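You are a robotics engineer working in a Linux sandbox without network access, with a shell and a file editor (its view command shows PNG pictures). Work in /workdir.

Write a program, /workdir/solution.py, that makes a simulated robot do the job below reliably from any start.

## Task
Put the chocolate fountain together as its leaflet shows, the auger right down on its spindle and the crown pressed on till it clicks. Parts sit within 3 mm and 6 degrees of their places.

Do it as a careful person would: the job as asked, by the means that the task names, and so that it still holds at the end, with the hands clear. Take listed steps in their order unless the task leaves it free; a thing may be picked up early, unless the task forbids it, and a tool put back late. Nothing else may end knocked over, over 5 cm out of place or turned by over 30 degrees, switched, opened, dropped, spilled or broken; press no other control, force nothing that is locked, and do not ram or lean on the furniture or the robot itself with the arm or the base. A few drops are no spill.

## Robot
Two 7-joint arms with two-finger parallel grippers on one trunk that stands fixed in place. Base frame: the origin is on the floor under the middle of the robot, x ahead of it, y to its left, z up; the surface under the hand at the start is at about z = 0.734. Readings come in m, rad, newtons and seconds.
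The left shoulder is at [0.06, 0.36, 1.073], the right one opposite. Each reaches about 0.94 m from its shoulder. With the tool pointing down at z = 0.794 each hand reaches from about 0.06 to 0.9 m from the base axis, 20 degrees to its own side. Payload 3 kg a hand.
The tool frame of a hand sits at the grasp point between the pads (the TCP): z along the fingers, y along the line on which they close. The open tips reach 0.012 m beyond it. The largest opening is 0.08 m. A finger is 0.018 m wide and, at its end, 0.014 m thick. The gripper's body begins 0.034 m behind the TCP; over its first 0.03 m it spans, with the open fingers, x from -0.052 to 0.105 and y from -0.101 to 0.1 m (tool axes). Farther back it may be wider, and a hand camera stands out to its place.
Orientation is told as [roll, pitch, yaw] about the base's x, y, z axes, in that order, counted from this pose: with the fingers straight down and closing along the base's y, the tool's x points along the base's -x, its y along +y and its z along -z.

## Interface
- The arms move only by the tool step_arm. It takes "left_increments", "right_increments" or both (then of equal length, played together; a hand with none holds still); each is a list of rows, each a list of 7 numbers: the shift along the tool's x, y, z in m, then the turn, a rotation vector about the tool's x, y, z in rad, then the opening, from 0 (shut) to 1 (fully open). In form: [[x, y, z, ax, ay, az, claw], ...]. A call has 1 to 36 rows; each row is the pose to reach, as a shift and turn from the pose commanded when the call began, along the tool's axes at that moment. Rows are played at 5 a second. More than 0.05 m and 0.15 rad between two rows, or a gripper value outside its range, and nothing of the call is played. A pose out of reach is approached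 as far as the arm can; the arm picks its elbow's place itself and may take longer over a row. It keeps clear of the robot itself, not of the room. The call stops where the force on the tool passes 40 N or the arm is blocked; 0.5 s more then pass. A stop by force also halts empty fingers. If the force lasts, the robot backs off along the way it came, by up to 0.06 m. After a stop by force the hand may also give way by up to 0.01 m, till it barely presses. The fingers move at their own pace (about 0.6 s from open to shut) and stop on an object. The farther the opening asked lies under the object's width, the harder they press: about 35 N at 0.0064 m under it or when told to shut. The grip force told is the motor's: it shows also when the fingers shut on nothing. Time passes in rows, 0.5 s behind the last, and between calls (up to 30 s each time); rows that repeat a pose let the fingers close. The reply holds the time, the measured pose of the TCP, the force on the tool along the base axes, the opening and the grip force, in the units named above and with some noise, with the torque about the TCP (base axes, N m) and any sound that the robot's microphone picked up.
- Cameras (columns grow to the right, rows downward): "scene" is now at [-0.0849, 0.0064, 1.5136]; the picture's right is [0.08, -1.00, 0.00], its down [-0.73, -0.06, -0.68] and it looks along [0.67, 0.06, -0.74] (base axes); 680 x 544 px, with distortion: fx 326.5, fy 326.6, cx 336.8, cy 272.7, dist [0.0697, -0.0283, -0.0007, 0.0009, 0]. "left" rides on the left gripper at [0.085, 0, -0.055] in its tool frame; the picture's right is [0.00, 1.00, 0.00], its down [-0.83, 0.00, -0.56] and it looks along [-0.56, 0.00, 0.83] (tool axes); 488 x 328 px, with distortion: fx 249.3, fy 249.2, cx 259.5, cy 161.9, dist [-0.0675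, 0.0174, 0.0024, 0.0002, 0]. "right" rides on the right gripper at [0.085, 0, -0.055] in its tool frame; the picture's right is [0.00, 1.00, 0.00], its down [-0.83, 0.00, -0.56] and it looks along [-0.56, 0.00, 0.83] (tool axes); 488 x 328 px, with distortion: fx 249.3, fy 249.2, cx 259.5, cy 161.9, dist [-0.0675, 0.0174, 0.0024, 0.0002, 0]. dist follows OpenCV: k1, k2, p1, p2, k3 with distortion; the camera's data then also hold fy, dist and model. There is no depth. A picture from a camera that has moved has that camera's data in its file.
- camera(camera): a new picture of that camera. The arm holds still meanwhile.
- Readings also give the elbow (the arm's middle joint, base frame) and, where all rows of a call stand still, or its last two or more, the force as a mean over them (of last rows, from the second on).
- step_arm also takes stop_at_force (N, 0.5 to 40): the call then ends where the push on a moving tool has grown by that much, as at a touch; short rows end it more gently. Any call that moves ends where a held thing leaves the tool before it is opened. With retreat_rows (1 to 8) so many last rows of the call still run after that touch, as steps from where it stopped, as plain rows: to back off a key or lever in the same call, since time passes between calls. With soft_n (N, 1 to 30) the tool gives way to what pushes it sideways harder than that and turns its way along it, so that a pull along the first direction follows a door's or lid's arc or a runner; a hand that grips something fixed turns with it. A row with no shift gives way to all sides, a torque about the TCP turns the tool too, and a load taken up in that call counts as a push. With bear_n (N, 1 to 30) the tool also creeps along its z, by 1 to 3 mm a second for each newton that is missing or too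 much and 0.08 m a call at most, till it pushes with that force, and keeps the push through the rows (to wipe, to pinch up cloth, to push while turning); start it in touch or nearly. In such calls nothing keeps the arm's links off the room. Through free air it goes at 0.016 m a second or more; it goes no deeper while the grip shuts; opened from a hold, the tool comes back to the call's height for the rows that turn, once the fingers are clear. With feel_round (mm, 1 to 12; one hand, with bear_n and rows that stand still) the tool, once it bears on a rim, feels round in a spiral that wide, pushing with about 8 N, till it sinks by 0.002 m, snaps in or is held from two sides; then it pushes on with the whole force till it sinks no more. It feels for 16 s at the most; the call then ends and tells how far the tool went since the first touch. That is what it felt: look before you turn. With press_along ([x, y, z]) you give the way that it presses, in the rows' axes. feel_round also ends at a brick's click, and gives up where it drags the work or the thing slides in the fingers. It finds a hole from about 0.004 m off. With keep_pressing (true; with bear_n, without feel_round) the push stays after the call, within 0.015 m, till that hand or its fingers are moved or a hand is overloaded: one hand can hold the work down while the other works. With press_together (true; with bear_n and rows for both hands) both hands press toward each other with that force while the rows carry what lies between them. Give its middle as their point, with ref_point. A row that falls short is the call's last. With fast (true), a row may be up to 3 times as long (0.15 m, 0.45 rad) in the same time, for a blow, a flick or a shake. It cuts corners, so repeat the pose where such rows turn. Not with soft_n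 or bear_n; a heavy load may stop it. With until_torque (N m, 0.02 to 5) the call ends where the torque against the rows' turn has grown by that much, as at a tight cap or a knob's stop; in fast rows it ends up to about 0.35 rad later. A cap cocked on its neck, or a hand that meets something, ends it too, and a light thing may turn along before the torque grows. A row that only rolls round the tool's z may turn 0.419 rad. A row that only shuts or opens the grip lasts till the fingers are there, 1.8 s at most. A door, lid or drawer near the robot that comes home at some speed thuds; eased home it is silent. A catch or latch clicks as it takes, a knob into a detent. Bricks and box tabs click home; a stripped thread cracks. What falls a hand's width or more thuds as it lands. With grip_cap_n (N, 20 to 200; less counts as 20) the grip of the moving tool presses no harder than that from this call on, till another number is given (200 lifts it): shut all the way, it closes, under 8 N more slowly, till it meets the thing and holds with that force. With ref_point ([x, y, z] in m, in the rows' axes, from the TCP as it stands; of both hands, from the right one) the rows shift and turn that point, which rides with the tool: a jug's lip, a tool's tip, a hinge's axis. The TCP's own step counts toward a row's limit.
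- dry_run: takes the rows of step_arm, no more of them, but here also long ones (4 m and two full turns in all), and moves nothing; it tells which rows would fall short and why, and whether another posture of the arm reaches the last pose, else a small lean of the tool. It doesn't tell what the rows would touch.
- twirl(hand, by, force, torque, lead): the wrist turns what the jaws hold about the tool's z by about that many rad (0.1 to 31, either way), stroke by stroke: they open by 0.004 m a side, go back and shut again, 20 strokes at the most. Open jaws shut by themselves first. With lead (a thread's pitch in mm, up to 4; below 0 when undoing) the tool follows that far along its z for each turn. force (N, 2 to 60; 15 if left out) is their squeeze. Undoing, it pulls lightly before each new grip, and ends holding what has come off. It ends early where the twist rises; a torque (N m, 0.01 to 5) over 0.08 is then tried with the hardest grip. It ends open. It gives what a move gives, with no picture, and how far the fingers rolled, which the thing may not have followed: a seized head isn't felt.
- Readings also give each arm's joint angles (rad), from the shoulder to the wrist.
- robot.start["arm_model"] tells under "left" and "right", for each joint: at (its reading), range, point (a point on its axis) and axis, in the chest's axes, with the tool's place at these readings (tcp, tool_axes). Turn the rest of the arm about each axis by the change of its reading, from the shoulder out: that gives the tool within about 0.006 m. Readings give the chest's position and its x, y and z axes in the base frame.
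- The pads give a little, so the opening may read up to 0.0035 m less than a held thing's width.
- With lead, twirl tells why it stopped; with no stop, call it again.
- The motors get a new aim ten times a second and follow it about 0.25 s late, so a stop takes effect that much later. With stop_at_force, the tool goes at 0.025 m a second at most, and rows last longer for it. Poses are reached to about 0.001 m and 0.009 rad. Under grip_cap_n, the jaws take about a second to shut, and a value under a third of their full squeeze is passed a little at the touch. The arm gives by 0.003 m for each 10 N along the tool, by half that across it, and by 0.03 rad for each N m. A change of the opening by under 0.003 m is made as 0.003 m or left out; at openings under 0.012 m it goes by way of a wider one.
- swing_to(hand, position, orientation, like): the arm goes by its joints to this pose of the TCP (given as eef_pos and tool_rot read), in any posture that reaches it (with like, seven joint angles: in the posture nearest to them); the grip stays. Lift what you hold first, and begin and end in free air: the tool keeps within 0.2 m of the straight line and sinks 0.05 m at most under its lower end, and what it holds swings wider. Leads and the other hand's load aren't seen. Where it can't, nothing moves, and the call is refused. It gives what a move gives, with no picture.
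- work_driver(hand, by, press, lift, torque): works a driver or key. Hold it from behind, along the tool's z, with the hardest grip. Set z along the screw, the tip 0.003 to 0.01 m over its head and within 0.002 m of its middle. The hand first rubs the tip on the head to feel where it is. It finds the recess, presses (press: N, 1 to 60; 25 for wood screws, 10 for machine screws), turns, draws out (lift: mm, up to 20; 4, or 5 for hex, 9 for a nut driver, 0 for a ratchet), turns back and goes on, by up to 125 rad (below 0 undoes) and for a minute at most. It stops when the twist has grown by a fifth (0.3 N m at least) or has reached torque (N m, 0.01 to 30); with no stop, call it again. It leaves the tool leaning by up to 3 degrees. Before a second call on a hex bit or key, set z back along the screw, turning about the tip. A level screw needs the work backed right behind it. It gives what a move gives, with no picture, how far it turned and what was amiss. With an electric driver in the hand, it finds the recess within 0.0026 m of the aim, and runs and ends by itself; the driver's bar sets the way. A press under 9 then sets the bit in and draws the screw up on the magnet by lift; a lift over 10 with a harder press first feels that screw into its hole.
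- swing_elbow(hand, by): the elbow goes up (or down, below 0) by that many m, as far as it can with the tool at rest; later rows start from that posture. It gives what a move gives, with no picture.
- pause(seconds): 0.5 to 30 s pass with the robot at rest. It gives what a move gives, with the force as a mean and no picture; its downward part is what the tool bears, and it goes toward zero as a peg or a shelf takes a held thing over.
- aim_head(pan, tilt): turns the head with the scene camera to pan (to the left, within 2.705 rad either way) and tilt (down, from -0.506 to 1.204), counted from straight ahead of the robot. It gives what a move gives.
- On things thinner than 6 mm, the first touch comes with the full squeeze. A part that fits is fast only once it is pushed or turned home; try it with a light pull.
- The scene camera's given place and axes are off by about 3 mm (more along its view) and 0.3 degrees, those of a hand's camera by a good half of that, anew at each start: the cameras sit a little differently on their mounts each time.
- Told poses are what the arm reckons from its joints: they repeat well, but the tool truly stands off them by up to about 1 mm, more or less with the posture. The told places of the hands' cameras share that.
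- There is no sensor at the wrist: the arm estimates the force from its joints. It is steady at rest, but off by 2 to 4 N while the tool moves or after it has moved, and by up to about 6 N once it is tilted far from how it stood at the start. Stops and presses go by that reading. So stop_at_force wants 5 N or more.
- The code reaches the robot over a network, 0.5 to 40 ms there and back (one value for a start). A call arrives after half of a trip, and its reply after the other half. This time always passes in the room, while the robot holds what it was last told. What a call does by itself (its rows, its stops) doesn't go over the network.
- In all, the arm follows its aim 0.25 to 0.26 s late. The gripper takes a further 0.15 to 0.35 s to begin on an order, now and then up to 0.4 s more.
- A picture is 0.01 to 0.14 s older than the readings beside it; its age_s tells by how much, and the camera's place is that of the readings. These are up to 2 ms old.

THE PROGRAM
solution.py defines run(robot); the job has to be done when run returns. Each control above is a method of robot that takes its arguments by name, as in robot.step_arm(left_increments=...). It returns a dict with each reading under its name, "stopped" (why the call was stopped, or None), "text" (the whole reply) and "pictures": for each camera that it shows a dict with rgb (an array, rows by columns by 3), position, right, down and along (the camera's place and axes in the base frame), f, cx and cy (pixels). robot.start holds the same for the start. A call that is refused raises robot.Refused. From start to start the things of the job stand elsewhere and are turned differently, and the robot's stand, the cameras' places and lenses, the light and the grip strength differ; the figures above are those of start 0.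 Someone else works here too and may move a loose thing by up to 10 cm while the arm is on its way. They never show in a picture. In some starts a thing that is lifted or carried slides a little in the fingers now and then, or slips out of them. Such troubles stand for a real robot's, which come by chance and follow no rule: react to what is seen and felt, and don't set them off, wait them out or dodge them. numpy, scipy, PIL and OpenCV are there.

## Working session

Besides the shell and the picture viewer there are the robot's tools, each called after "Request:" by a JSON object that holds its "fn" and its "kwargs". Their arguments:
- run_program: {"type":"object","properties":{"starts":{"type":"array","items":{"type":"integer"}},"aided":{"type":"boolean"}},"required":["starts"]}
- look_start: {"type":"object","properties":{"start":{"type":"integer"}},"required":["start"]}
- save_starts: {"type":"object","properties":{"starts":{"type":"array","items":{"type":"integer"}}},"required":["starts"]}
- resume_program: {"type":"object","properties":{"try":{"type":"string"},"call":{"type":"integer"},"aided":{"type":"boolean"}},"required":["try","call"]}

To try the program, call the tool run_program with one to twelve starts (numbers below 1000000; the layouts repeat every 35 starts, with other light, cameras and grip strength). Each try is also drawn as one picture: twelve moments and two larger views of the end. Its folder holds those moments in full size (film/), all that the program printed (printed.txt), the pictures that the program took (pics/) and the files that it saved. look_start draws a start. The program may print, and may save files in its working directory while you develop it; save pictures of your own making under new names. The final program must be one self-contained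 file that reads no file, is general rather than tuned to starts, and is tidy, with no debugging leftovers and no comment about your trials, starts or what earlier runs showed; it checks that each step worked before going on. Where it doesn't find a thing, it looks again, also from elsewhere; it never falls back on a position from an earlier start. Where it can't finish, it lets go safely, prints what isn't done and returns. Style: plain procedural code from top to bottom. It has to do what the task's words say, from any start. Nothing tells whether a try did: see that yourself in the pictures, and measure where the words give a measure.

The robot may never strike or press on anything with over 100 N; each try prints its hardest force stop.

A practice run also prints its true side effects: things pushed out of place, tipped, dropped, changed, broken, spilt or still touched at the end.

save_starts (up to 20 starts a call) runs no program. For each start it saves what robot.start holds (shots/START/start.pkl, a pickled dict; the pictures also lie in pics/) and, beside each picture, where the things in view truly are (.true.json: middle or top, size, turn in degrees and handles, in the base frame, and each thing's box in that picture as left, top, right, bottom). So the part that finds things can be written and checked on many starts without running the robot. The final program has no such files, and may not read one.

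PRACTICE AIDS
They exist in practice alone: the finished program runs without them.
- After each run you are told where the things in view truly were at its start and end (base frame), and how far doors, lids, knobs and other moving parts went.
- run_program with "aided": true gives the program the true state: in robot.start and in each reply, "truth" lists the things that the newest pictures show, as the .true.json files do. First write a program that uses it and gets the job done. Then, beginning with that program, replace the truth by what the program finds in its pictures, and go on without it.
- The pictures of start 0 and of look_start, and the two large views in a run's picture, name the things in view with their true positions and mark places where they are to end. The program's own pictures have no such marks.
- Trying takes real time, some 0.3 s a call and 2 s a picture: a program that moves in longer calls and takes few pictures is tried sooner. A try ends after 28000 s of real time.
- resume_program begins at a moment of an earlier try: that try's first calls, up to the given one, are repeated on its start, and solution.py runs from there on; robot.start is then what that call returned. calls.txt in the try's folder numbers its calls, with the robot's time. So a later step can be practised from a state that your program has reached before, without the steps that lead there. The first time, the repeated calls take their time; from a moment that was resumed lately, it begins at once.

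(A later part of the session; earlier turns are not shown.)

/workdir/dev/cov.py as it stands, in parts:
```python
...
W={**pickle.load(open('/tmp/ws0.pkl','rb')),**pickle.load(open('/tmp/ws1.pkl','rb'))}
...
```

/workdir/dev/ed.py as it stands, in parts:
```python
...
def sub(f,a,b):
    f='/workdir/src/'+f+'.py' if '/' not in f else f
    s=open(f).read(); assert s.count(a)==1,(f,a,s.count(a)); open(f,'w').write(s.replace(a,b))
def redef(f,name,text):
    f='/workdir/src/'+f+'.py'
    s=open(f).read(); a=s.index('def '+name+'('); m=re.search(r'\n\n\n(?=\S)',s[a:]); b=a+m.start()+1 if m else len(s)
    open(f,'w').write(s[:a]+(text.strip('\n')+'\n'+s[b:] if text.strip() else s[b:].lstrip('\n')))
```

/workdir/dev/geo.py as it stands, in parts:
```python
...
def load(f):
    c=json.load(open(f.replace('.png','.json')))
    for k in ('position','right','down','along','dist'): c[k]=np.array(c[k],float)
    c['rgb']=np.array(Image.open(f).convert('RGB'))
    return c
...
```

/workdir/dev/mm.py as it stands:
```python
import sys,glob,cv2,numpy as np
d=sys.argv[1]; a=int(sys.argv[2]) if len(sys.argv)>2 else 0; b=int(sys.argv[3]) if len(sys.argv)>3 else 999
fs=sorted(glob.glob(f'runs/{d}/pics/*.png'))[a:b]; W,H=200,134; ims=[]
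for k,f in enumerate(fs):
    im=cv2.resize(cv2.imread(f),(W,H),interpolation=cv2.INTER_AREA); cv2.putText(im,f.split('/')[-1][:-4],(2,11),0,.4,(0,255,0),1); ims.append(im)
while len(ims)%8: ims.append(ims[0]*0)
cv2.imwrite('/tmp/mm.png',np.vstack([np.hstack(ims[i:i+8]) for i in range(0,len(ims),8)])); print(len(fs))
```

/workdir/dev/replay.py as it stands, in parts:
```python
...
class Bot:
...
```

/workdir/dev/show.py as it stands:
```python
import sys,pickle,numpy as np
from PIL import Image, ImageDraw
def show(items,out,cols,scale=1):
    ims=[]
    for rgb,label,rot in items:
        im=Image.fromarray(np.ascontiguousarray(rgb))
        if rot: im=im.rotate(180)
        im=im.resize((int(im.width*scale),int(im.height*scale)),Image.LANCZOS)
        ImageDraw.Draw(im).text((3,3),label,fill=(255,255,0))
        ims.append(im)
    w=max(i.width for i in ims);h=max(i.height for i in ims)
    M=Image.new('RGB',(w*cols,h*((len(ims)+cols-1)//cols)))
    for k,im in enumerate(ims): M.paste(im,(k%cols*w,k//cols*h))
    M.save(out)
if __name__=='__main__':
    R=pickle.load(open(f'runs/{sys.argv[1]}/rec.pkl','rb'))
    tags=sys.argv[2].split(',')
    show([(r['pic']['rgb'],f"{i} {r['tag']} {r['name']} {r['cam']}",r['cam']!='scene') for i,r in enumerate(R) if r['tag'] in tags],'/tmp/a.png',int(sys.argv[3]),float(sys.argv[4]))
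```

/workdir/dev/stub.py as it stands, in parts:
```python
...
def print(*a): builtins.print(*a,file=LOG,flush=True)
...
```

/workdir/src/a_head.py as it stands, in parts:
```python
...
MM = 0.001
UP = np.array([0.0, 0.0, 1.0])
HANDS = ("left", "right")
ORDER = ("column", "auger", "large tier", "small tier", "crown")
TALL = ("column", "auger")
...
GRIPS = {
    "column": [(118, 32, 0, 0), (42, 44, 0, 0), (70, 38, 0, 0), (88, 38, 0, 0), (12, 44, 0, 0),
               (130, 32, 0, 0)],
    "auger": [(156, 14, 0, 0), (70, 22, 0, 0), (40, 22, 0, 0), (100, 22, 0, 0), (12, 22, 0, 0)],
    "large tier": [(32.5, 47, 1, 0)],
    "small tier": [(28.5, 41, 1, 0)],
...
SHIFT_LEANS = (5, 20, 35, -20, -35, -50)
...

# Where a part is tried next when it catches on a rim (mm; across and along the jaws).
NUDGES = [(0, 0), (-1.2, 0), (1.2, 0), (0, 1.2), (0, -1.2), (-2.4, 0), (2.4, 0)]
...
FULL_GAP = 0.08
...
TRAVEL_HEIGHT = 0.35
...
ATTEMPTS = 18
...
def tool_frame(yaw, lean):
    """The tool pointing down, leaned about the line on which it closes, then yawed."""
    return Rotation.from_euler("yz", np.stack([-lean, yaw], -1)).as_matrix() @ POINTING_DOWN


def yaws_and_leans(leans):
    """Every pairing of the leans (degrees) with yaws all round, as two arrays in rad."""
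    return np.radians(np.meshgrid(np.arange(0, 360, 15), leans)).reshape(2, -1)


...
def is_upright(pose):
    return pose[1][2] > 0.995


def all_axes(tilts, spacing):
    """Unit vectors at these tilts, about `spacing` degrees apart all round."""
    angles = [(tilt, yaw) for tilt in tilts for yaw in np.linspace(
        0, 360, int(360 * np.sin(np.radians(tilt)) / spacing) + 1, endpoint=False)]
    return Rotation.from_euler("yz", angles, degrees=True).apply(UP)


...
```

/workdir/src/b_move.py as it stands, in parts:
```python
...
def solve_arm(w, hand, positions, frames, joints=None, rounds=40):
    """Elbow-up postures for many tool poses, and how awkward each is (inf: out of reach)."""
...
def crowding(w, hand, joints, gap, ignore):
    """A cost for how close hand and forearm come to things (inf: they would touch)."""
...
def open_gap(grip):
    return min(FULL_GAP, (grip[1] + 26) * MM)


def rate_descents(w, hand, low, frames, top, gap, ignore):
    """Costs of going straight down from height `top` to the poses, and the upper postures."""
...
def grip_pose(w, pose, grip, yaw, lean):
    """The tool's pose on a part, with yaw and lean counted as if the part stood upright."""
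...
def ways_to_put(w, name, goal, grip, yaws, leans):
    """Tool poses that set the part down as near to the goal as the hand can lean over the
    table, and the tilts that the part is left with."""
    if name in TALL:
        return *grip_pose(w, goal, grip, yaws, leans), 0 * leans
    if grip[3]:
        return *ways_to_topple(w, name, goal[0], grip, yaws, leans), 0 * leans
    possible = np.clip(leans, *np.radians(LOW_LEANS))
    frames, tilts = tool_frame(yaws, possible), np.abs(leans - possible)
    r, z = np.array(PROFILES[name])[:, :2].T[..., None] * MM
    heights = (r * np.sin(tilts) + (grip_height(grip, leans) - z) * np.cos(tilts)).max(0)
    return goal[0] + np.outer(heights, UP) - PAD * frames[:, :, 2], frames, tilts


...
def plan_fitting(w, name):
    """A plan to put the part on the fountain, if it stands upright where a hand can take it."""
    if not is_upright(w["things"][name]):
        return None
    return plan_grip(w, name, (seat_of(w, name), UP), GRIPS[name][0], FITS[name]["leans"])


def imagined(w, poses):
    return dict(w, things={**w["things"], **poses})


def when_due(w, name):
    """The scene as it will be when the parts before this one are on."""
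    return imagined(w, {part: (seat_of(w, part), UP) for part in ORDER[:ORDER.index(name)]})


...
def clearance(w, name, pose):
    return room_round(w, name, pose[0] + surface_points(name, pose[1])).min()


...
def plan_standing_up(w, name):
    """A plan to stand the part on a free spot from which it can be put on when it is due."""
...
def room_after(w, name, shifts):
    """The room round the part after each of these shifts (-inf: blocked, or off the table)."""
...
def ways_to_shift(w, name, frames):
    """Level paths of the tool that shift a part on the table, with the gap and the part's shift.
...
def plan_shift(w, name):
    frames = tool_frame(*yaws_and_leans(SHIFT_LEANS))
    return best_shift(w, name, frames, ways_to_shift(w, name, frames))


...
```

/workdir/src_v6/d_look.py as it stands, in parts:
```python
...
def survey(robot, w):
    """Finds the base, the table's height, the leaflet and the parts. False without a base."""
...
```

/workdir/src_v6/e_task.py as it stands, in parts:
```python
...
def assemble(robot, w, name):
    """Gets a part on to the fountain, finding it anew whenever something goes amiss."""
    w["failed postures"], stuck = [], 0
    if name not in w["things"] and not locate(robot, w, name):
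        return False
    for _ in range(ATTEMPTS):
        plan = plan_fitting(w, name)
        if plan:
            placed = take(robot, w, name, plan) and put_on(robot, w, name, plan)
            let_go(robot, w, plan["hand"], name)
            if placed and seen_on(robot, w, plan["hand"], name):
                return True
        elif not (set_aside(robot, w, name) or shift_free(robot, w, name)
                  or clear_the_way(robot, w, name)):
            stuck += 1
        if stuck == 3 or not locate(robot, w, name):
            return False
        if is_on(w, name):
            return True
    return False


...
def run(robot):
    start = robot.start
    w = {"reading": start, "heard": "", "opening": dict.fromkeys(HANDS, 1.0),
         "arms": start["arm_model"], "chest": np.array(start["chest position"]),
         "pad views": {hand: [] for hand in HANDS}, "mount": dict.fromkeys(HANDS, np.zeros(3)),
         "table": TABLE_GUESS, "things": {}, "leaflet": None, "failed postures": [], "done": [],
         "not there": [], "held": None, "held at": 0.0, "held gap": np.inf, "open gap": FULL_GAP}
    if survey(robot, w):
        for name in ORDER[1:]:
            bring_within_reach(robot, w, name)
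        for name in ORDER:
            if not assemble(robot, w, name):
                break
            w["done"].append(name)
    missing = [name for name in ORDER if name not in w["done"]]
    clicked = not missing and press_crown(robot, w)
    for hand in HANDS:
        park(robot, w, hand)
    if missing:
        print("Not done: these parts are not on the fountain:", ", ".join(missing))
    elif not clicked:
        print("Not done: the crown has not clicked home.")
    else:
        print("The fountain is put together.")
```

View /tmp/mm.png

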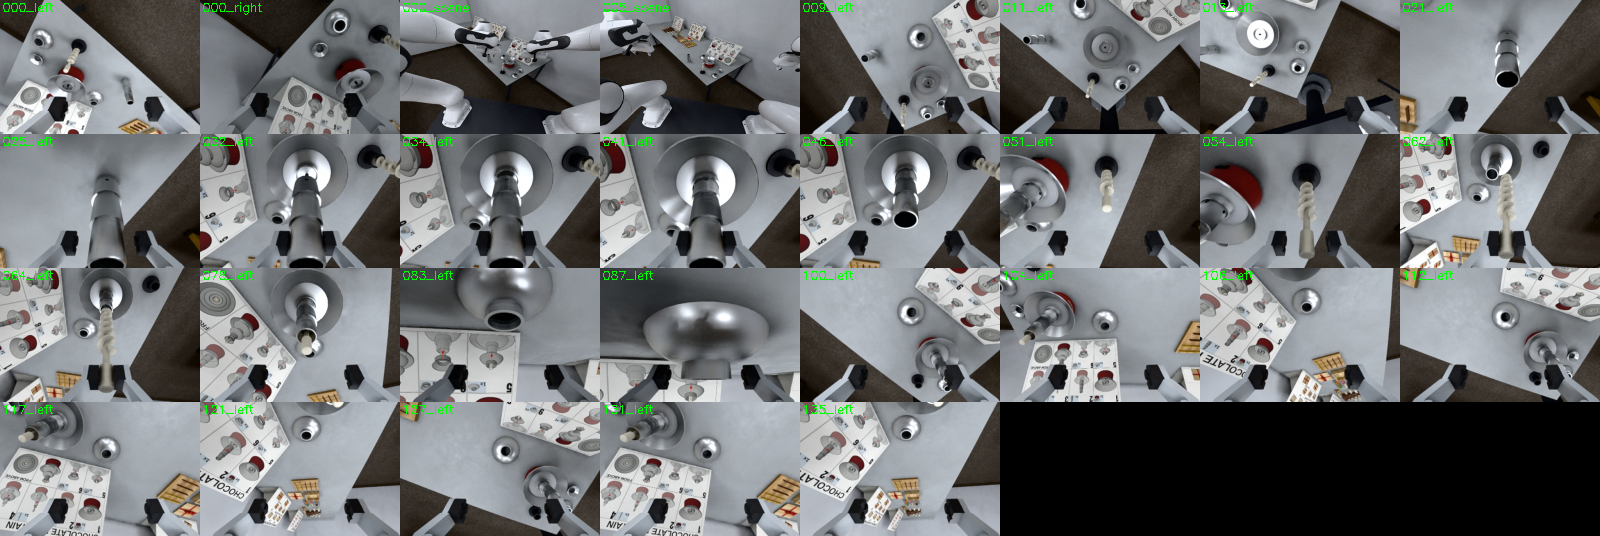

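View /workdir/runs/054_start146/film.png

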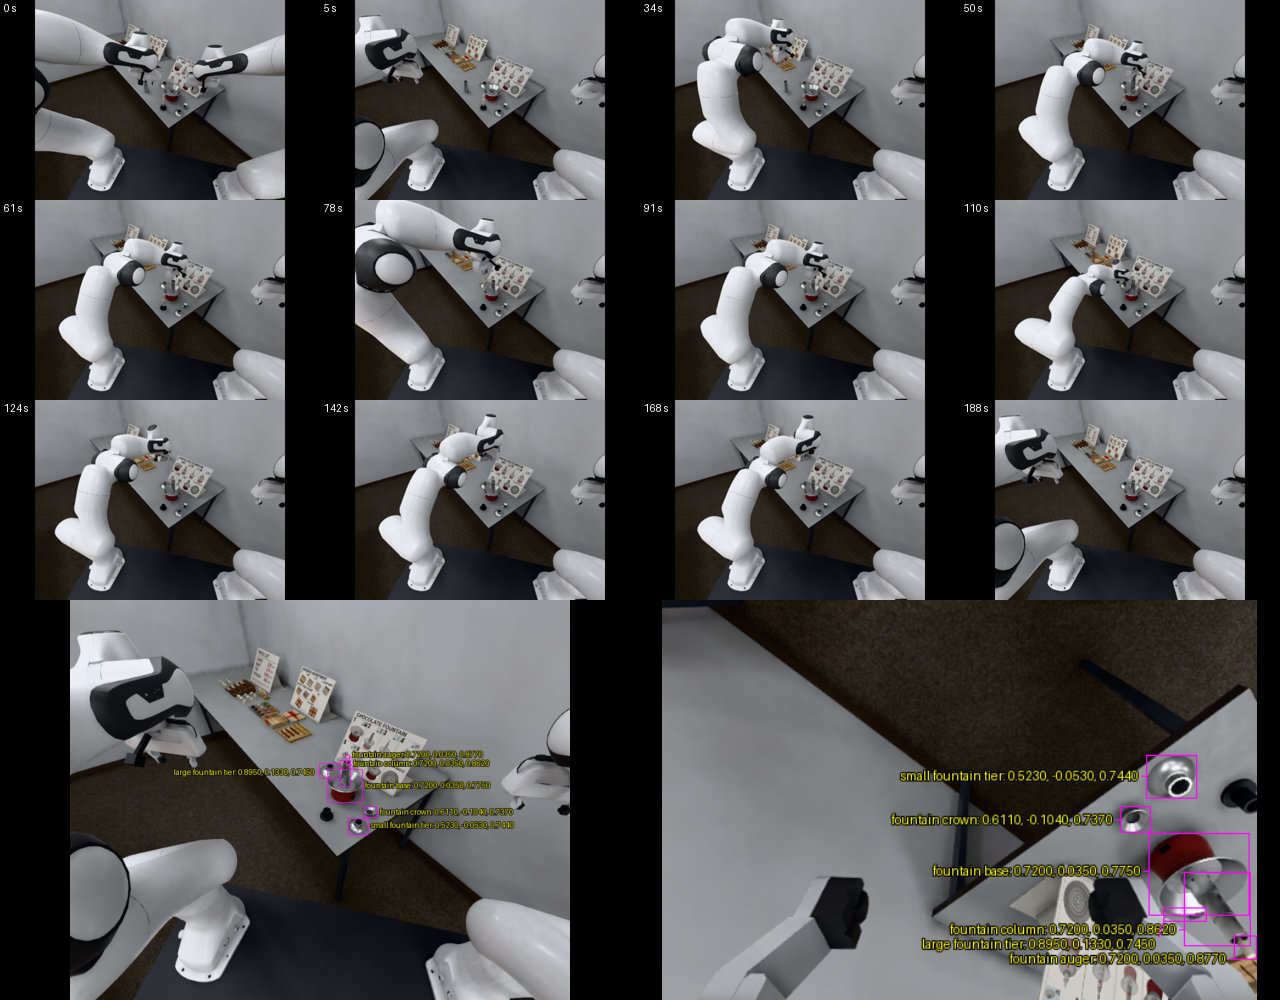

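```bash
cd /workdir && cat dev/replay.py dev/cov.py dev/mk.sh dev/ed.py
```

```text
from load import *
import load
def pics(run):
    out=[]
    for f in sorted(glob.glob(f'runs/{run}/pics/*.png')):
        if '/000_' in f: continue
        p=json.load(open(f[:-3]+'json')); p['rgb']=cv2.imread(f)[...,::-1].copy(); out.append((f.split('_')[-1][:-4],p,f[-13:]))
    return out
class Bot:
    def __init__(s,run):
        s.P=pics(run); s.k=0; st=start(0)
        s.w={"reading": dict(st), "heard": "", "opening": dict.fromkeys(HANDS, 1.0),"arms": st["arm_model"], "chest": np.array(st["chest position"]),
         "pad views": {hand: [] for hand in HANDS}, "mount": dict.fromkeys(HANDS, np.zeros(3)),"table": TABLE_GUESS, "things": {}, "leaflet": None, "failed postures": [], "done": []}
    def camera(s,camera):
        c,p,f=s.P[s.k]; s.k+=1; assert c==camera
        if c!='scene':
            y=np.array(p['right']); z=unit(-.56*np.array(p['down'])+.83*np.array(p['along'])); F=np.column_stack([np.cross(y,z),y,z])
            s.w['reading'][c+'_eef_pos']=p['position']-F@CAMERA_PLACE; s.w['reading'][c+'_tool_rot']=Rotation.from_matrix(F@POINTING_DOWN).as_euler('xyz')
        return {'pictures':{c:p}}
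load.park=lambda *a:True
def _lda(robot,w,target,*a):
    v=look(robot,w,robot.P[robot.k][0]); print('   pic',robot.P[robot.k-1][2],'target at px',project(v,target[None])[0].round()); return [v]
load.look_down_at=_lda
if __name__=='__main__':
    b=Bot(sys.argv[1]); w=b.w; survey(b,w); b.k+=int(sys.argv[3]); n=sys.argv[2]; pickle.dump((w,b.k),open('/tmp/w0.pkl','wb'))
    _f=find; _fit=fit
    def f(*a):
        r=_f(*a); print(' find',[((p[0]+p[1]*half_height(n)).round(3).tolist(),p[1].round(2).tolist(),round(m,2)) for p,m in r[:2]]); return r
    def g(*a,**k):
        r=_fit(*a,**k)
        if k.get('least')==.25: print('  alone',round(r[1],2))
        return r
    load.find=f; load.fit=g
    print(locate(b,w,n),w['things'].get(n)); pickle.dump(w,open('/tmp/w.pkl','wb'))
from load import *
import load
W={**pickle.load(open('/tmp/ws0.pkl','rb')),**pickle.load(open('/tmp/ws1.pkl','rb'))}
def cases(name,per):
    g=np.random.default_rng(1); out=[]
    for r in sorted(W):
        w=W[r]
        if name not in w['things']: continue
        w=when_due(w,name); w['done']=list(ORDER[:ORDER.index(name)]); n=0
        for _ in range(60):
            a=g.uniform(0,2*np.pi); d=np.array([np.cos(a),np.sin(a),0]); foot=at_height(w['things'][name][0]+g.uniform(.02,.06)*d+g.normal(0,.025)*np.cross(UP,d),w['table']+BULK[name][0][0]*MM)
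            mid=foot+d*.06
            if clearance(w,name,(foot,d))>0 and np.linalg.norm((w['table spots']-mid)[:,:2],axis=1).min()<0.055:
                out.append((r,imagined(w,{name:(foot,d)}))); n+=1
                if n==per: break
    return out
if __name__=='__main__':
    name=sys.argv[1]; C=cases(name,int(sys.argv[2])); res={}
    ks=range(len(C)) if len(sys.argv)<5 else eval(sys.argv[4])
    for k in list(ks)[int(sys.argv[3])::2]:
        r,w=C[k]; t=time.time()
        o='up' if plan_standing_up(w,name) else 'lay' if plan_laying_free(w,name) else 'shift' if plan_shift(w,name) else 'NONE'
        res[k]=(o,round(time.time()-t))
    pickle.dump(res,open(f'/tmp/cov{sys.argv[3]}.pkl','wb'))
#!/bin/sh
cd /workdir && cat src/*.py dev/wrap.py dev/trace.py "$@" > solution.py && python3 -m py_compile solution.py && wc -l solution.py
import re
def sub(f,a,b):
    f='/workdir/src/'+f+'.py' if '/' not in f else f
    s=open(f).read(); assert s.count(a)==1,(f,a,s.count(a)); open(f,'w').write(s.replace(a,b))
def redef(f,name,text):
    f='/workdir/src/'+f+'.py'
    s=open(f).read(); a=s.index('def '+name+'('); m=re.search(r'\n\n\n(?=\S)',s[a:]); b=a+m.start()+1 if m else len(s)
    open(f,'w').write(s[:a]+(text.strip('\n')+'\n'+s[b:] if text.strip() else s[b:].lstrip('\n')))
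```

```bash
cd /workdir && cat dev/load.py && cat > dev/t146.py <<'E'
from replay import *
b=Bot('054_start146'); w=b.w; w['not there']=[]; survey(b,w); pickle.dump(w,open('/tmp/w146.pkl','wb'))
print({k:v[0].round(4) for k,v in w['things'].items()}, w['leaflet'])
n='large tier'
for label,ww in (('start',w),('due',when_due(w,n))):
  for dx in (-10,-5,0,5):
    row=[]
    for dy in (-10,-5,0,5):
        v=imagined(ww,{n:(w['things'][n][0]+np.array([dx,dy,0])*MM,UP)})
        p=plan_fitting(v,n); q=plan_standing_up(v,n)
        row.append((p and round(p['cost'],1), q and (round(q['cost'],1),np.degrees(q['hold'][1:]).round().tolist())))
    print(label,dx,row,flush=True)
E
time python3 dev/t146.py
```

```text
import sys,pickle,json,glob,time
sys.path.insert(0,'/workdir/dev')
from show import show
ZOOM=2
for f in sorted(glob.glob('/workdir/src/*.py')): exec(compile(open(f).read(),f,'exec'))
def start(s): return pickle.load(open(f'/workdir/shots/{s}/start.pkl','rb'))
def rec(n): return pickle.load(open(f'/workdir/runs/{n}/rec.pkl','rb'))
np.set_printoptions(precision=2,suppress=True,linewidth=170)
import os
def view_of(r,mounts=None):
    v=make_view(r['pic'])
    if r['cam']!='scene':
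        v['tool']=tool_pose(r,r['cam'])
        if mounts is not None:
            v['eye']=v['eye']+v['tool'][1]@mounts[r['cam']]
            mask_fingers(v,r['reading'][r['cam']+'_finger_gap'])
    return v
def mounts_of(R): return {h:mount_error([in_tool_frame(view_of(r)) for r in [r for r in R if r['cam']==h and r['reading'][h+'_finger_gap']>0.078][:3]]) for h in HANDS if any(r['cam']==h for r in R)}
def truth(r,n):
    t=r['T'][n]; return (np.array(t['centre'])-UP*t['size'][2]/2,UP)
def draw(v,things,z=1,edges=False,crop=None):
    im=np.clip(v['rgb'],0,255) if not edges else (np.clip(np.linalg.norm(v['edges'],axis=2),0,1)*255)[...,None].repeat(3,2)
    im=(im*np.where(v['free'][...,None]>0,1,[.8,.8,1])).astype(np.uint8)
    Q=[];A=[]
    for n,pose in things:
        P,T,W=outline(n,pose,v['eye']); Q+=list(project(v,pose[0]+P)); A+=list((sample(v,layer_for(n),pose[0]+P)*expected_edges(v,pose[0]+P,T,np.ones(len(P)))).sum(1))
    Q=np.array(Q).reshape(-1,2); o=np.zeros(2); size=(int(im.shape[1]*z),int(im.shape[0]*z))
    if crop:
        z=crop/(np.ptp(Q,axis=0).max()*1.1+10); o=(Q.max(0)+Q.min(0))/2-crop/2/z; size=(crop,crop)
    im=cv2.warpAffine(im,np.array([[z,0,-o[0]*z],[0,z,-o[1]*z]]),size,flags=cv2.INTER_CUBIC)
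    for q,a in zip(Q,A):
        if np.abs(q).max()<1e4: cv2.circle(im,tuple(((q-o)*z*16).astype(int)),14,(0,255,0) if a>.4 else (255,0,0),-1,cv2.LINE_AA,4)
    return im
   pic /009_left.png target at px [520. 240.]
   pic /011_left.png target at px [520. 237.]
   pic /013_left.png target at px [519. 240.]
{'base': array([0.72, 0.04, 0.73]), 'large tier': array([0.9 , 0.14, 0.73]), 'small tier': array([ 0.53, -0.05,  0.73]), 'column': array([0.75, 0.32, 0.73]), 'stand': array([0.56, 0.1 , 0.73]), 'auger': array([0.56, 0.1 , 0.73]), 'crown': array([ 0.61, -0.1 ,  0.73])} (array([ 0.88, -0.05,  0.73]), array([ 0.81, -0.59,  0.  ]))
start -10 [(None, None), (None, None), (None, None), (None, None)]
start -5 [(None, None), (None, None), (None, None), (None, None)]
start 0 [(None, None), (None, None), (None, None), (None, None)]
start 5 [(None, None), (None, None), (None, None), (None, None)]
due -10 [(None, None), (None, None), (None, (np.float64(3.0), [315.0, 30.0])), (None, (np.float64(2.5), [345.0, 30.0]))]
due -5 [(None, None), (None, (np.float64(3.6), [315.0, 30.0])), (None, (np.float64(3.1), [315.0, 30.0])), (None, (np.float64(2.7), [315.0, 30.0]))]
due 0 [(None, None), (None, None), (None, (np.float64(3.1), [330.0, 30.0])), (np.float64(1.7), (np.float64(2.7), [330.0, 30.0]))]
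due 5 [(None, None), (None, None), (None, (np.float64(3.5), [330.0, 30.0])), (None, (np.float64(3.0), [330.0, 30.0]))]
real	0m29.274s
user	0m33.413s
sys	0m0.363s
```

```bash
cd /workdir && cat > dev/t146b.py <<'E'
from load import *
w=pickle.load(open('/tmp/w146.pkl','rb')); n='large tier'
w=when_due(w,n); w=imagined(w,{n:(w['things'][n][0]+np.array([-5,-7,0])*MM,UP)})
print(w['things'][n][0]*1000,w['things']['base'][0]*1000)
grip=GRIPS[n][0]; L=list(range(-80,81,5))
yaws,leans=yaws_and_leans(L); P,F=grip_pose(w,w['things'][n],grip,yaws,leans)
for hand in HANDS:
    J,c=solve_arm(w,hand,P,F); cr=crowding(w,hand,J,open_gap(grip),[n]); crl=crowding(dict(w,leaflet=None),hand,J,open_gap(grip),[n]); crt=crowding(dict(w,leaflet=None,things={}),hand,J,open_gap(grip),[n])
    d=rate_descents(w,hand,P,F,w['table']+TRAVEL_HEIGHT,open_gap(grip),[n])[1]
    print(hand,'  . unreachable, T table, O object, L leaflet, d descent, # ok')
    for i,l in enumerate(L):
        s=''.join('.' if np.isinf(c[k]) else 'T' if np.isinf(crt[k]) else 'O' if np.isinf(crl[k]) else 'L' if np.isinf(cr[k]) else 'd' if np.isinf(d[k]) else '#' for k in range(i*24,i*24+24))
        print('%4d'%l,s)
print(plan_shift(w,n))
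fr=tool_frame(*yaws_and_leans(SHIFT_LEANS))
for s,e,g,sh in ways_to_shift(w,n,fr): print(sh,room_after(w,n,sh),np.isfinite(rate_descents(w,'left',np.ones((len(fr),1))*s,fr,w['table']+.35,0,[])[1]).sum())
E
time python3 dev/t146b.py
```

```text
[898.32 132.77 725.4 ] [721.97  36.74 725.4 ]
left   . unreachable, T table, O object, L leaflet, d descent, # ok
 -80 .............T..........
 -75 .............TT.........
 -70 .............TT.........
 -65 ...........T.OO.........
 -60 ...........TTOO.........
 -55 ...........OTOO.........
 -50 ...........OOOO.........
 -45 ...........OOOO.........
 -40 ...........OOO..........
 -35 ...........OOO..........
 -30 ...........OOO..........
 -25 ...........O............
 -20 ........................
 -15 ........................
 -10 ........................
  -5 ........................
   0 ........................
   5 ........................
  10 ........................
  15 ........................
  20 ........................
  25 .......................O
  30 OO...................OOO
  35 OO...................OOO
  40 OO...................OOO
  45 OOO.................#OOO
  50 TTT.................TTTT
  55 TTT.................TTTT
  60 TTT.................TTTT
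  65 ..T.................TT.T
  70 ....................TT..
  75 ....................TT..
  80 .....................T..
right   . unreachable, T table, O object, L leaflet, d descent, # ok
 -80 ........................
 -75 ........................
 -70 ........................
 -65 ........................
 -60 ........................
 -55 ........................
 -50 ........................
 -45 ........................
 -40 ........................
 -35 ........................
 -30 ........................
 -25 ........................
 -20 ........................
 -15 ........................
 -10 ........................
  -5 ........................
   0 ........................
   5 ........................
  10 ........................
  15 ........................
  20 ........................
  25 ........................
  30 ........................
  35 ........................
  40 ........................
  45 ........................
  50 ........................
  55 ........................
  60 ........................
  65 ........................
  70 ........................
  75 ........................
  80 ........................
None
[0.06 0.   0.  ] [-inf] 4
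[0.05 0.04 0.  ] [-inf] 0
[0.01 0.06 0.  ] [-inf] 0
[-0.03  0.05  0.  ] [0.1] 0
[-0.06  0.02  0.  ] [0.08] 0
[-0.06 -0.02  0.  ] [0.06] 0
[-0.03 -0.05  0.  ] [0.06] 0
[ 0.01 -0.06  0.  ] [-inf] 21
[ 0.05 -0.04  0.  ] [-inf] 20
real	0m3.093s
user	0m3.165s
sys	0m0.116s
```

```bash
cd /workdir && cat > dev/t146c.py <<'E'
from load import *
w0=pickle.load(open('/tmp/w146.pkl','rb')); n='large tier'
grip=GRIPS[n][0]; L=list(range(-60,-19,5))+list(range(20,51,5))
def mv(w): return imagined(w,{n:(w['things'][n][0]+np.array([-5,-7,0])*MM,UP)})
nocol=dict(w0,things={k:v for k,v in w0['things'].items() if k!='column'})
rows=['%4d'%l for l in L]
for w in (w0,nocol,when_due(w0,n),mv(when_due(w0,n))):
    for i,l in enumerate(L):
        Y=np.radians(np.arange(285,395,5)-(0 if l>0 else 150)); P,F=grip_pose(w,w['things'][n],grip,Y,np.radians(l)+0*Y); hand='left'
        J,c=solve_arm(w,hand,P,F); g=open_gap(grip)
        cr={k:crowding(dict(w,leaflet=None,things={k:w['things'][k]}),hand,J,g,[n]) for k in w['things']}
        crt=crowding(dict(w,leaflet=None,things={}),hand,J,g,[n]); crl=crowding(dict(w,things={}),hand,J,g,[n])
        d=rate_descents(w,hand,P,F,w['table']+TRAVEL_HEIGHT,g,[n])[1]
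        rows[i]+='  '+''.join('.' if np.isinf(c[k]) else 'T' if np.isinf(crt[k]) else 'L' if np.isinf(crl[k]) else next((o[0] for o in cr if np.isinf(cr[o][k])),'d' if np.isinf(d[k]) else '#') for k in range(len(Y)))
print('\n'.join(rows))
E
time python3 dev/t146c.py
```

```text
 -60  ....TTTTTTTbbbbb......  ....TTTTTTTbbbbb......  ....TTTTTTTbbbbb......  ....TTTTTTTbbbbb......
 -55  ....bbbbbTbbbbbb......  ....bbbbbTbbbbbb......  ....bbbbbTbbbbbb......  ....bbbbbTbbbbbb......
 -50  .....bbbbbbbbbbb......  .....bbbbbbbbbbb......  .....bbbbbbbbbbb......  .....bbbbbbbbbbb......
 -45  .....bbbbbbbbbb.......  .....bbbbbbbbbb.......  .....bbbbbbbbbb.......  .....bbbbbbbbbbb......
 -40  .....bbbbbbbbbb.......  .....bbbbbbbbbb.......  .....bbbbbbbbbb.......  .....bbbbbbbbbb.......
 -35  ....bcbbbbbbbb........  ....b#bbbbbbbb........  ....bcbbbbbbbb........  ....bbbbbbbbbb........
 -30  ....ccccbbbb..........  ....####bbbb..........  ....#cccbbbb..........  ....bbccbbbbb.........
 -25  ......................  ......................  ......................  ....ccccc.............
 -20  ......................  ......................  ......................  ......................
  20  ......................  ......................  ......................  ......................
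  25  ......................  ......................  ......................  ..........ccccc.......
  30  .......cccccccbbbb....  .......#######bbbb....  .......####cccbbbb....  ......bbbbbbccbbbbb...
  35  ......ccbbbcbbbbbbbb..  ......##bbb#bbbbbbbb..  ......##bbbcbbbbbbbb..  .....#bbbbbbbbbbbbbb..
  40  .....cccbbbbbbbbbbbbb.  .....###bbbbbbbbbbbbb.  .....###bbbbbbbbbbbbb.  ....##bbbbbbbbbbbbbbb.
  45  ....cc##bbbbbbbbbbbbb.  ....####bbbbbbbbbbbbb.  ....####bbbbbbbbbbbbb.  ...###bbbbbbbbbbbbbbbb
  50  ....TTTTTTTTTTTTTTTTTT  ....TTTTTTTTTTTTTTTTTT  ....TTTTTTTTTTTTTTTTTT  ...TTTTTTTTTTTTTTTTTTT
real	0m4.810s
user	0m4.957s
sys	0m0.056s
```

```bash
cd /workdir && grep -n "yaws_and_leans" src/*.py && cat > /tmp/e1.py <<'E'
import sys; sys.path.insert(0,'/workdir/dev')
from ed import *
import re
redef('a_head','yaws_and_leans','''
def yaws_and_leans(w, leans):
    """Every pairing of the leans (degrees) with yaws all round, as two arrays in rad."""
    return np.radians(np.meshgrid(np.arange(w["first yaw"], 360, 15), leans)).reshape(2, -1)
''')
for f in ('b_move','e_task'):
    p='/workdir/src/'+f+'.py'; s=open(p).read(); open(p,'w').write(s.replace('yaws_and_leans(','yaws_and_leans(w, '))
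sub('b_move','''    if name in TALL:
        return *grip_pose(w, goal''','''    if name in TALL or is_upright(w["things"][name]):
        return *grip_pose(w, goal''')
sub('e_task','''    for _ in range(ATTEMPTS):
        plan = plan_fitting(w, name)
''','''    for _ in range(ATTEMPTS):
        w["first yaw"] = FIRST_YAWS[stuck]
        plan = plan_fitting(w, name)
''')
sub('e_task','if stuck == 3 or','if stuck == len(FIRST_YAWS) or')
sub('e_task','''         "not there": [], "held": None, "held at": 0.0, "held gap": np.inf, "open gap": FULL_GAP}''','''         "not there": [], "held": None, "held at": 0.0, "held gap": np.inf, "open gap": FULL_GAP,
         "first yaw": 0}''')
sub('a_head','''# Where a part is tried next when''','''# The hand's yaws are tried 15 degrees apart, from the next of these on each time that none does.
FIRST_YAWS = (0, 7.5, 3.75, 11.25)

# Where a part is tried next when''')
E
python3 /tmp/e1.py && cat > dev/cov2.py <<'E'
from cov import *
W['146']=pickle.load(open('/tmp/w146.pkl','rb'))
g=np.random.default_rng(int(sys.argv[1])); sig=float(sys.argv[2]); tally={}
for r in sorted(W)[int(sys.argv[1])::2]:
    for n in ORDER[2:]:
        w=dict(W[r],**{'first yaw':0})
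        if n not in w['things']: continue
        w=when_due(w,n); p=plan_fitting(w,n)
        for k in range(2 if p and p['cost']<1.2 else 6):
            pose=(w['things'][n][0]+g.normal(0,sig,3)*[1,1,0],UP)
            if clearance(w,n,pose)<0: continue
            v=imagined(w,{n:pose}); o='NONE'
            for i,y in enumerate(FIRST_YAWS):
                v['first yaw']=y
                o='fit' if plan_fitting(v,n) else 'aside' if plan_standing_up(v,n) else 'shift' if plan_shift(v,n) else 'NONE'
                if o!='NONE': o+=str(i); break
            tally[o]=tally.get(o,0)+1
            if o[-1]!='0': print(r,n,((pose[0]-w['things'][n][0])*1000).round(),o,flush=True)
print(tally)
E
export OMP_NUM_THREADS=1; (timeout 560 python3 dev/cov2.py 0 0.008 > /tmp/c0.txt 2>&1 & timeout 560 python3 dev/cov2.py 1 0.008 > /tmp/c1.txt 2>&1; wait); cat /tmp/c0.txt /tmp/c1.txt
```

```text
src/a_head.py:170:def yaws_and_leans(leans):
src/b_move.py:341:    yaws, leans = yaws_and_leans(leans)
src/b_move.py:421:    takes, frames = grip_pose(w, pose, grip, *yaws_and_leans(leans))
src/b_move.py:521:    frames = tool_frame(*yaws_and_leans(SHIFT_LEANS))
src/b_move.py:539:                plan = best_shift(w, name, tool_frame(*yaws_and_leans(leans)),
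src/e_task.py:99:    frames = tool_frame(*yaws_and_leans((-45, 35)))
048_start121 large tier [ 9. -7.  0.] NONE
048_start121 large tier [ 7. -5.  0.] NONE
048_start121 large tier [-7. 19.  0.] aside1
048_start121 large tier [-4. -9.  0.] NONE
048_start121 large tier [-0.  6.  0.] NONE
048_start121 large tier [ -1. -11.   0.] NONE
{'fit0': 103, 'aside0': 9, 'NONE': 5, 'aside1': 1}
146 large tier [-5. -6.  0.] aside1
146 large tier [ -1. -11.   0.] aside1
146 large tier [-5. -7.  0.] aside1
{'fit0': 107, 'aside0': 2, 'aside1': 3}
```

```bash
cd /workdir && cat > dev/cov3.py <<'E'
from cov import *
W['146']=pickle.load(open('/tmp/w146.pkl','rb'))
for r in sorted(W)[int(sys.argv[1])::2]:
    for n in ORDER:
        w0=dict(W[r],**{'first yaw':0})
        if n not in w0['things']: continue
        w=when_due(w0,n); p=plan_fitting(w,n)
        if p and p['cost']<1.0: continue
        res=[]
        for d in all_axes([90],72):
            v=imagined(w,{n:(w['things'][n][0]+0.012*d,UP)})
            if n=='auger': v=imagined(v,{'stand':(w['things']['stand'][0]+0.012*d,UP)})
            res.append('f' if plan_fitting(v,n) else 'a' if plan_standing_up(v,n) else '-')
        if set(res)!={'f'}: 
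            q=plan_standing_up(w0,n)
            print(r,n,p and round(p['cost'],2),''.join(res),'early:',q and round(q['cost'],1),flush=True)
E
export OMP_NUM_THREADS=1; (timeout 560 python3 dev/cov3.py 0 > /tmp/c0.txt 2>&1 & timeout 560 python3 dev/cov3.py 1 > /tmp/c1.txt 2>&1; wait); cat /tmp/c0.txt /tmp/c1.txt
```

```text
039_start97 large tier 1.16 aafffa early: None
047_start109 large tier 1.21 fafffa early: 1.9
047_start111 large tier None aafaaa early: None
048_start121 large tier None ------ early: 3.1
047_start108 column 1.82 affffa early: 1.8
146 large tier None aafa-a early: None
```

```bash
cd /workdir && cat > dev/cov4.py <<'E'
from cov import *
W['146']=pickle.load(open('/tmp/w146.pkl','rb'))
r=sys.argv[1]; n='large tier'; g=np.random.default_rng(0)
print({k:v[0].round(3).tolist() for k,v in W[r]['things'].items()},W[r]['leaflet'])
for k in range(14):
    w=dict(W[r]); dz=g.uniform(-.012,.012)+ (0.73-w['table']); d=g.normal(0,.004,3)*[1,1,0]
    w['things']={o:(p[0]+dz*UP+d*(o==n),p[1]) for o,p in w['things'].items()}; w['table']+=dz; w['table spots']=w['table spots']+dz*UP
    a=b=''
    for y in FIRST_YAWS:
        w['first yaw']=y; a+='e' if plan_standing_up(w,n) else '-'; v=when_due(w,n); b+='f' if plan_fitting(v,n) else 'a' if plan_standing_up(v,n) else '-'
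    print(round(w['table'],3),(d*1000).round(),a,b,flush=True)
E
export OMP_NUM_THREADS=1; (timeout 560 python3 dev/cov4.py 048_start121 > /tmp/c0.txt 2>&1 & timeout 560 python3 dev/cov4.py 146 > /tmp/c1.txt 2>&1; wait); cat /tmp/c0.txt /tmp/c1.txt
```

```text
{'base': [0.681, -0.108, 0.729], 'large tier': [0.866, -0.036, 0.729], 'small tier': [0.55, -0.286, 0.729], 'column': [0.713, 0.11, 0.729], 'stand': [0.472, -0.154, 0.729], 'auger': [0.472, -0.154, 0.737], 'crown': [0.33, -0.123, 0.729]} (array([ 0.74, -0.27,  0.73]), array([ 0.52, -0.85,  0.  ]))
0.733 [-1.  3.  0.] eeee ----
0.738 [1. 5. 0.] eeee ----
0.731 [-5. -2.  0.] eeee ----
0.739 [-1. -5. -0.] eeee ----
0.739 [-1.  2.  0.] eeee ----
0.719 [ 5. -3.  0.] eeee ----
0.733 [ 0. -3. -0.] eeee ----
0.734 [ 1. -4. -0.] eeee ----
0.721 [2. 1. 0.] eeee ----
0.73 [-1.  3.  0.] eeee ----
0.732 [6. 5. 0.] eeee ----
0.727 [-1.  6.  0.] eeee ----
0.72 [ 5.  1. -0.] eeee ----
0.739 [ 3. -5.  0.] eeee ----
{'base': [0.722, 0.037, 0.725], 'large tier': [0.903, 0.14, 0.725], 'small tier': [0.525, -0.052, 0.725], 'column': [0.754, 0.316, 0.725], 'stand': [0.558, 0.098, 0.725], 'auger': [0.558, 0.098, 0.733], 'crown': [0.613, -0.103, 0.725]} (array([ 0.88, -0.05,  0.73]), array([ 0.81, -0.59,  0.  ]))
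0.733 [-1.  3.  0.] ---- aaaa
0.738 [1. 5. 0.] ---- faaa
0.731 [-5. -2.  0.] -e-- aaaf
0.739 [-1. -5. -0.] -e-- aaaa
0.739 [-1.  2.  0.] ---- aaaa
0.719 [ 5. -3.  0.] ---- aaa-
0.733 [ 0. -3. -0.] -e-- aaaa
0.734 [ 1. -4. -0.] -e-- aaaa
0.721 [2. 1. 0.] ---- aaaa
0.73 [-1.  3.  0.] ---- aaaa
0.732 [6. 5. 0.] ---- aaaa
0.727 [-1.  6.  0.] ---- faaa
0.72 [ 5.  1. -0.] ---- aaaa
0.739 [ 3. -5.  0.] -e-- aaaa
```

```bash
cd /workdir && for s in 143 145 148 151 153; do python3 dev/mm.py 054_start$s; cp /tmp/mm.png /tmp/mm$s.png; done; for s in $(seq 142 153); do echo -n "$s:$(wc -l < runs/054_start$s/calls.txt) "; done
```

```text
37
42
38
38
37
142:148 143:169 144:144 145:180 146:113 147:142 148:168 149:149 150:151 151:171 152:152 153:169 
```

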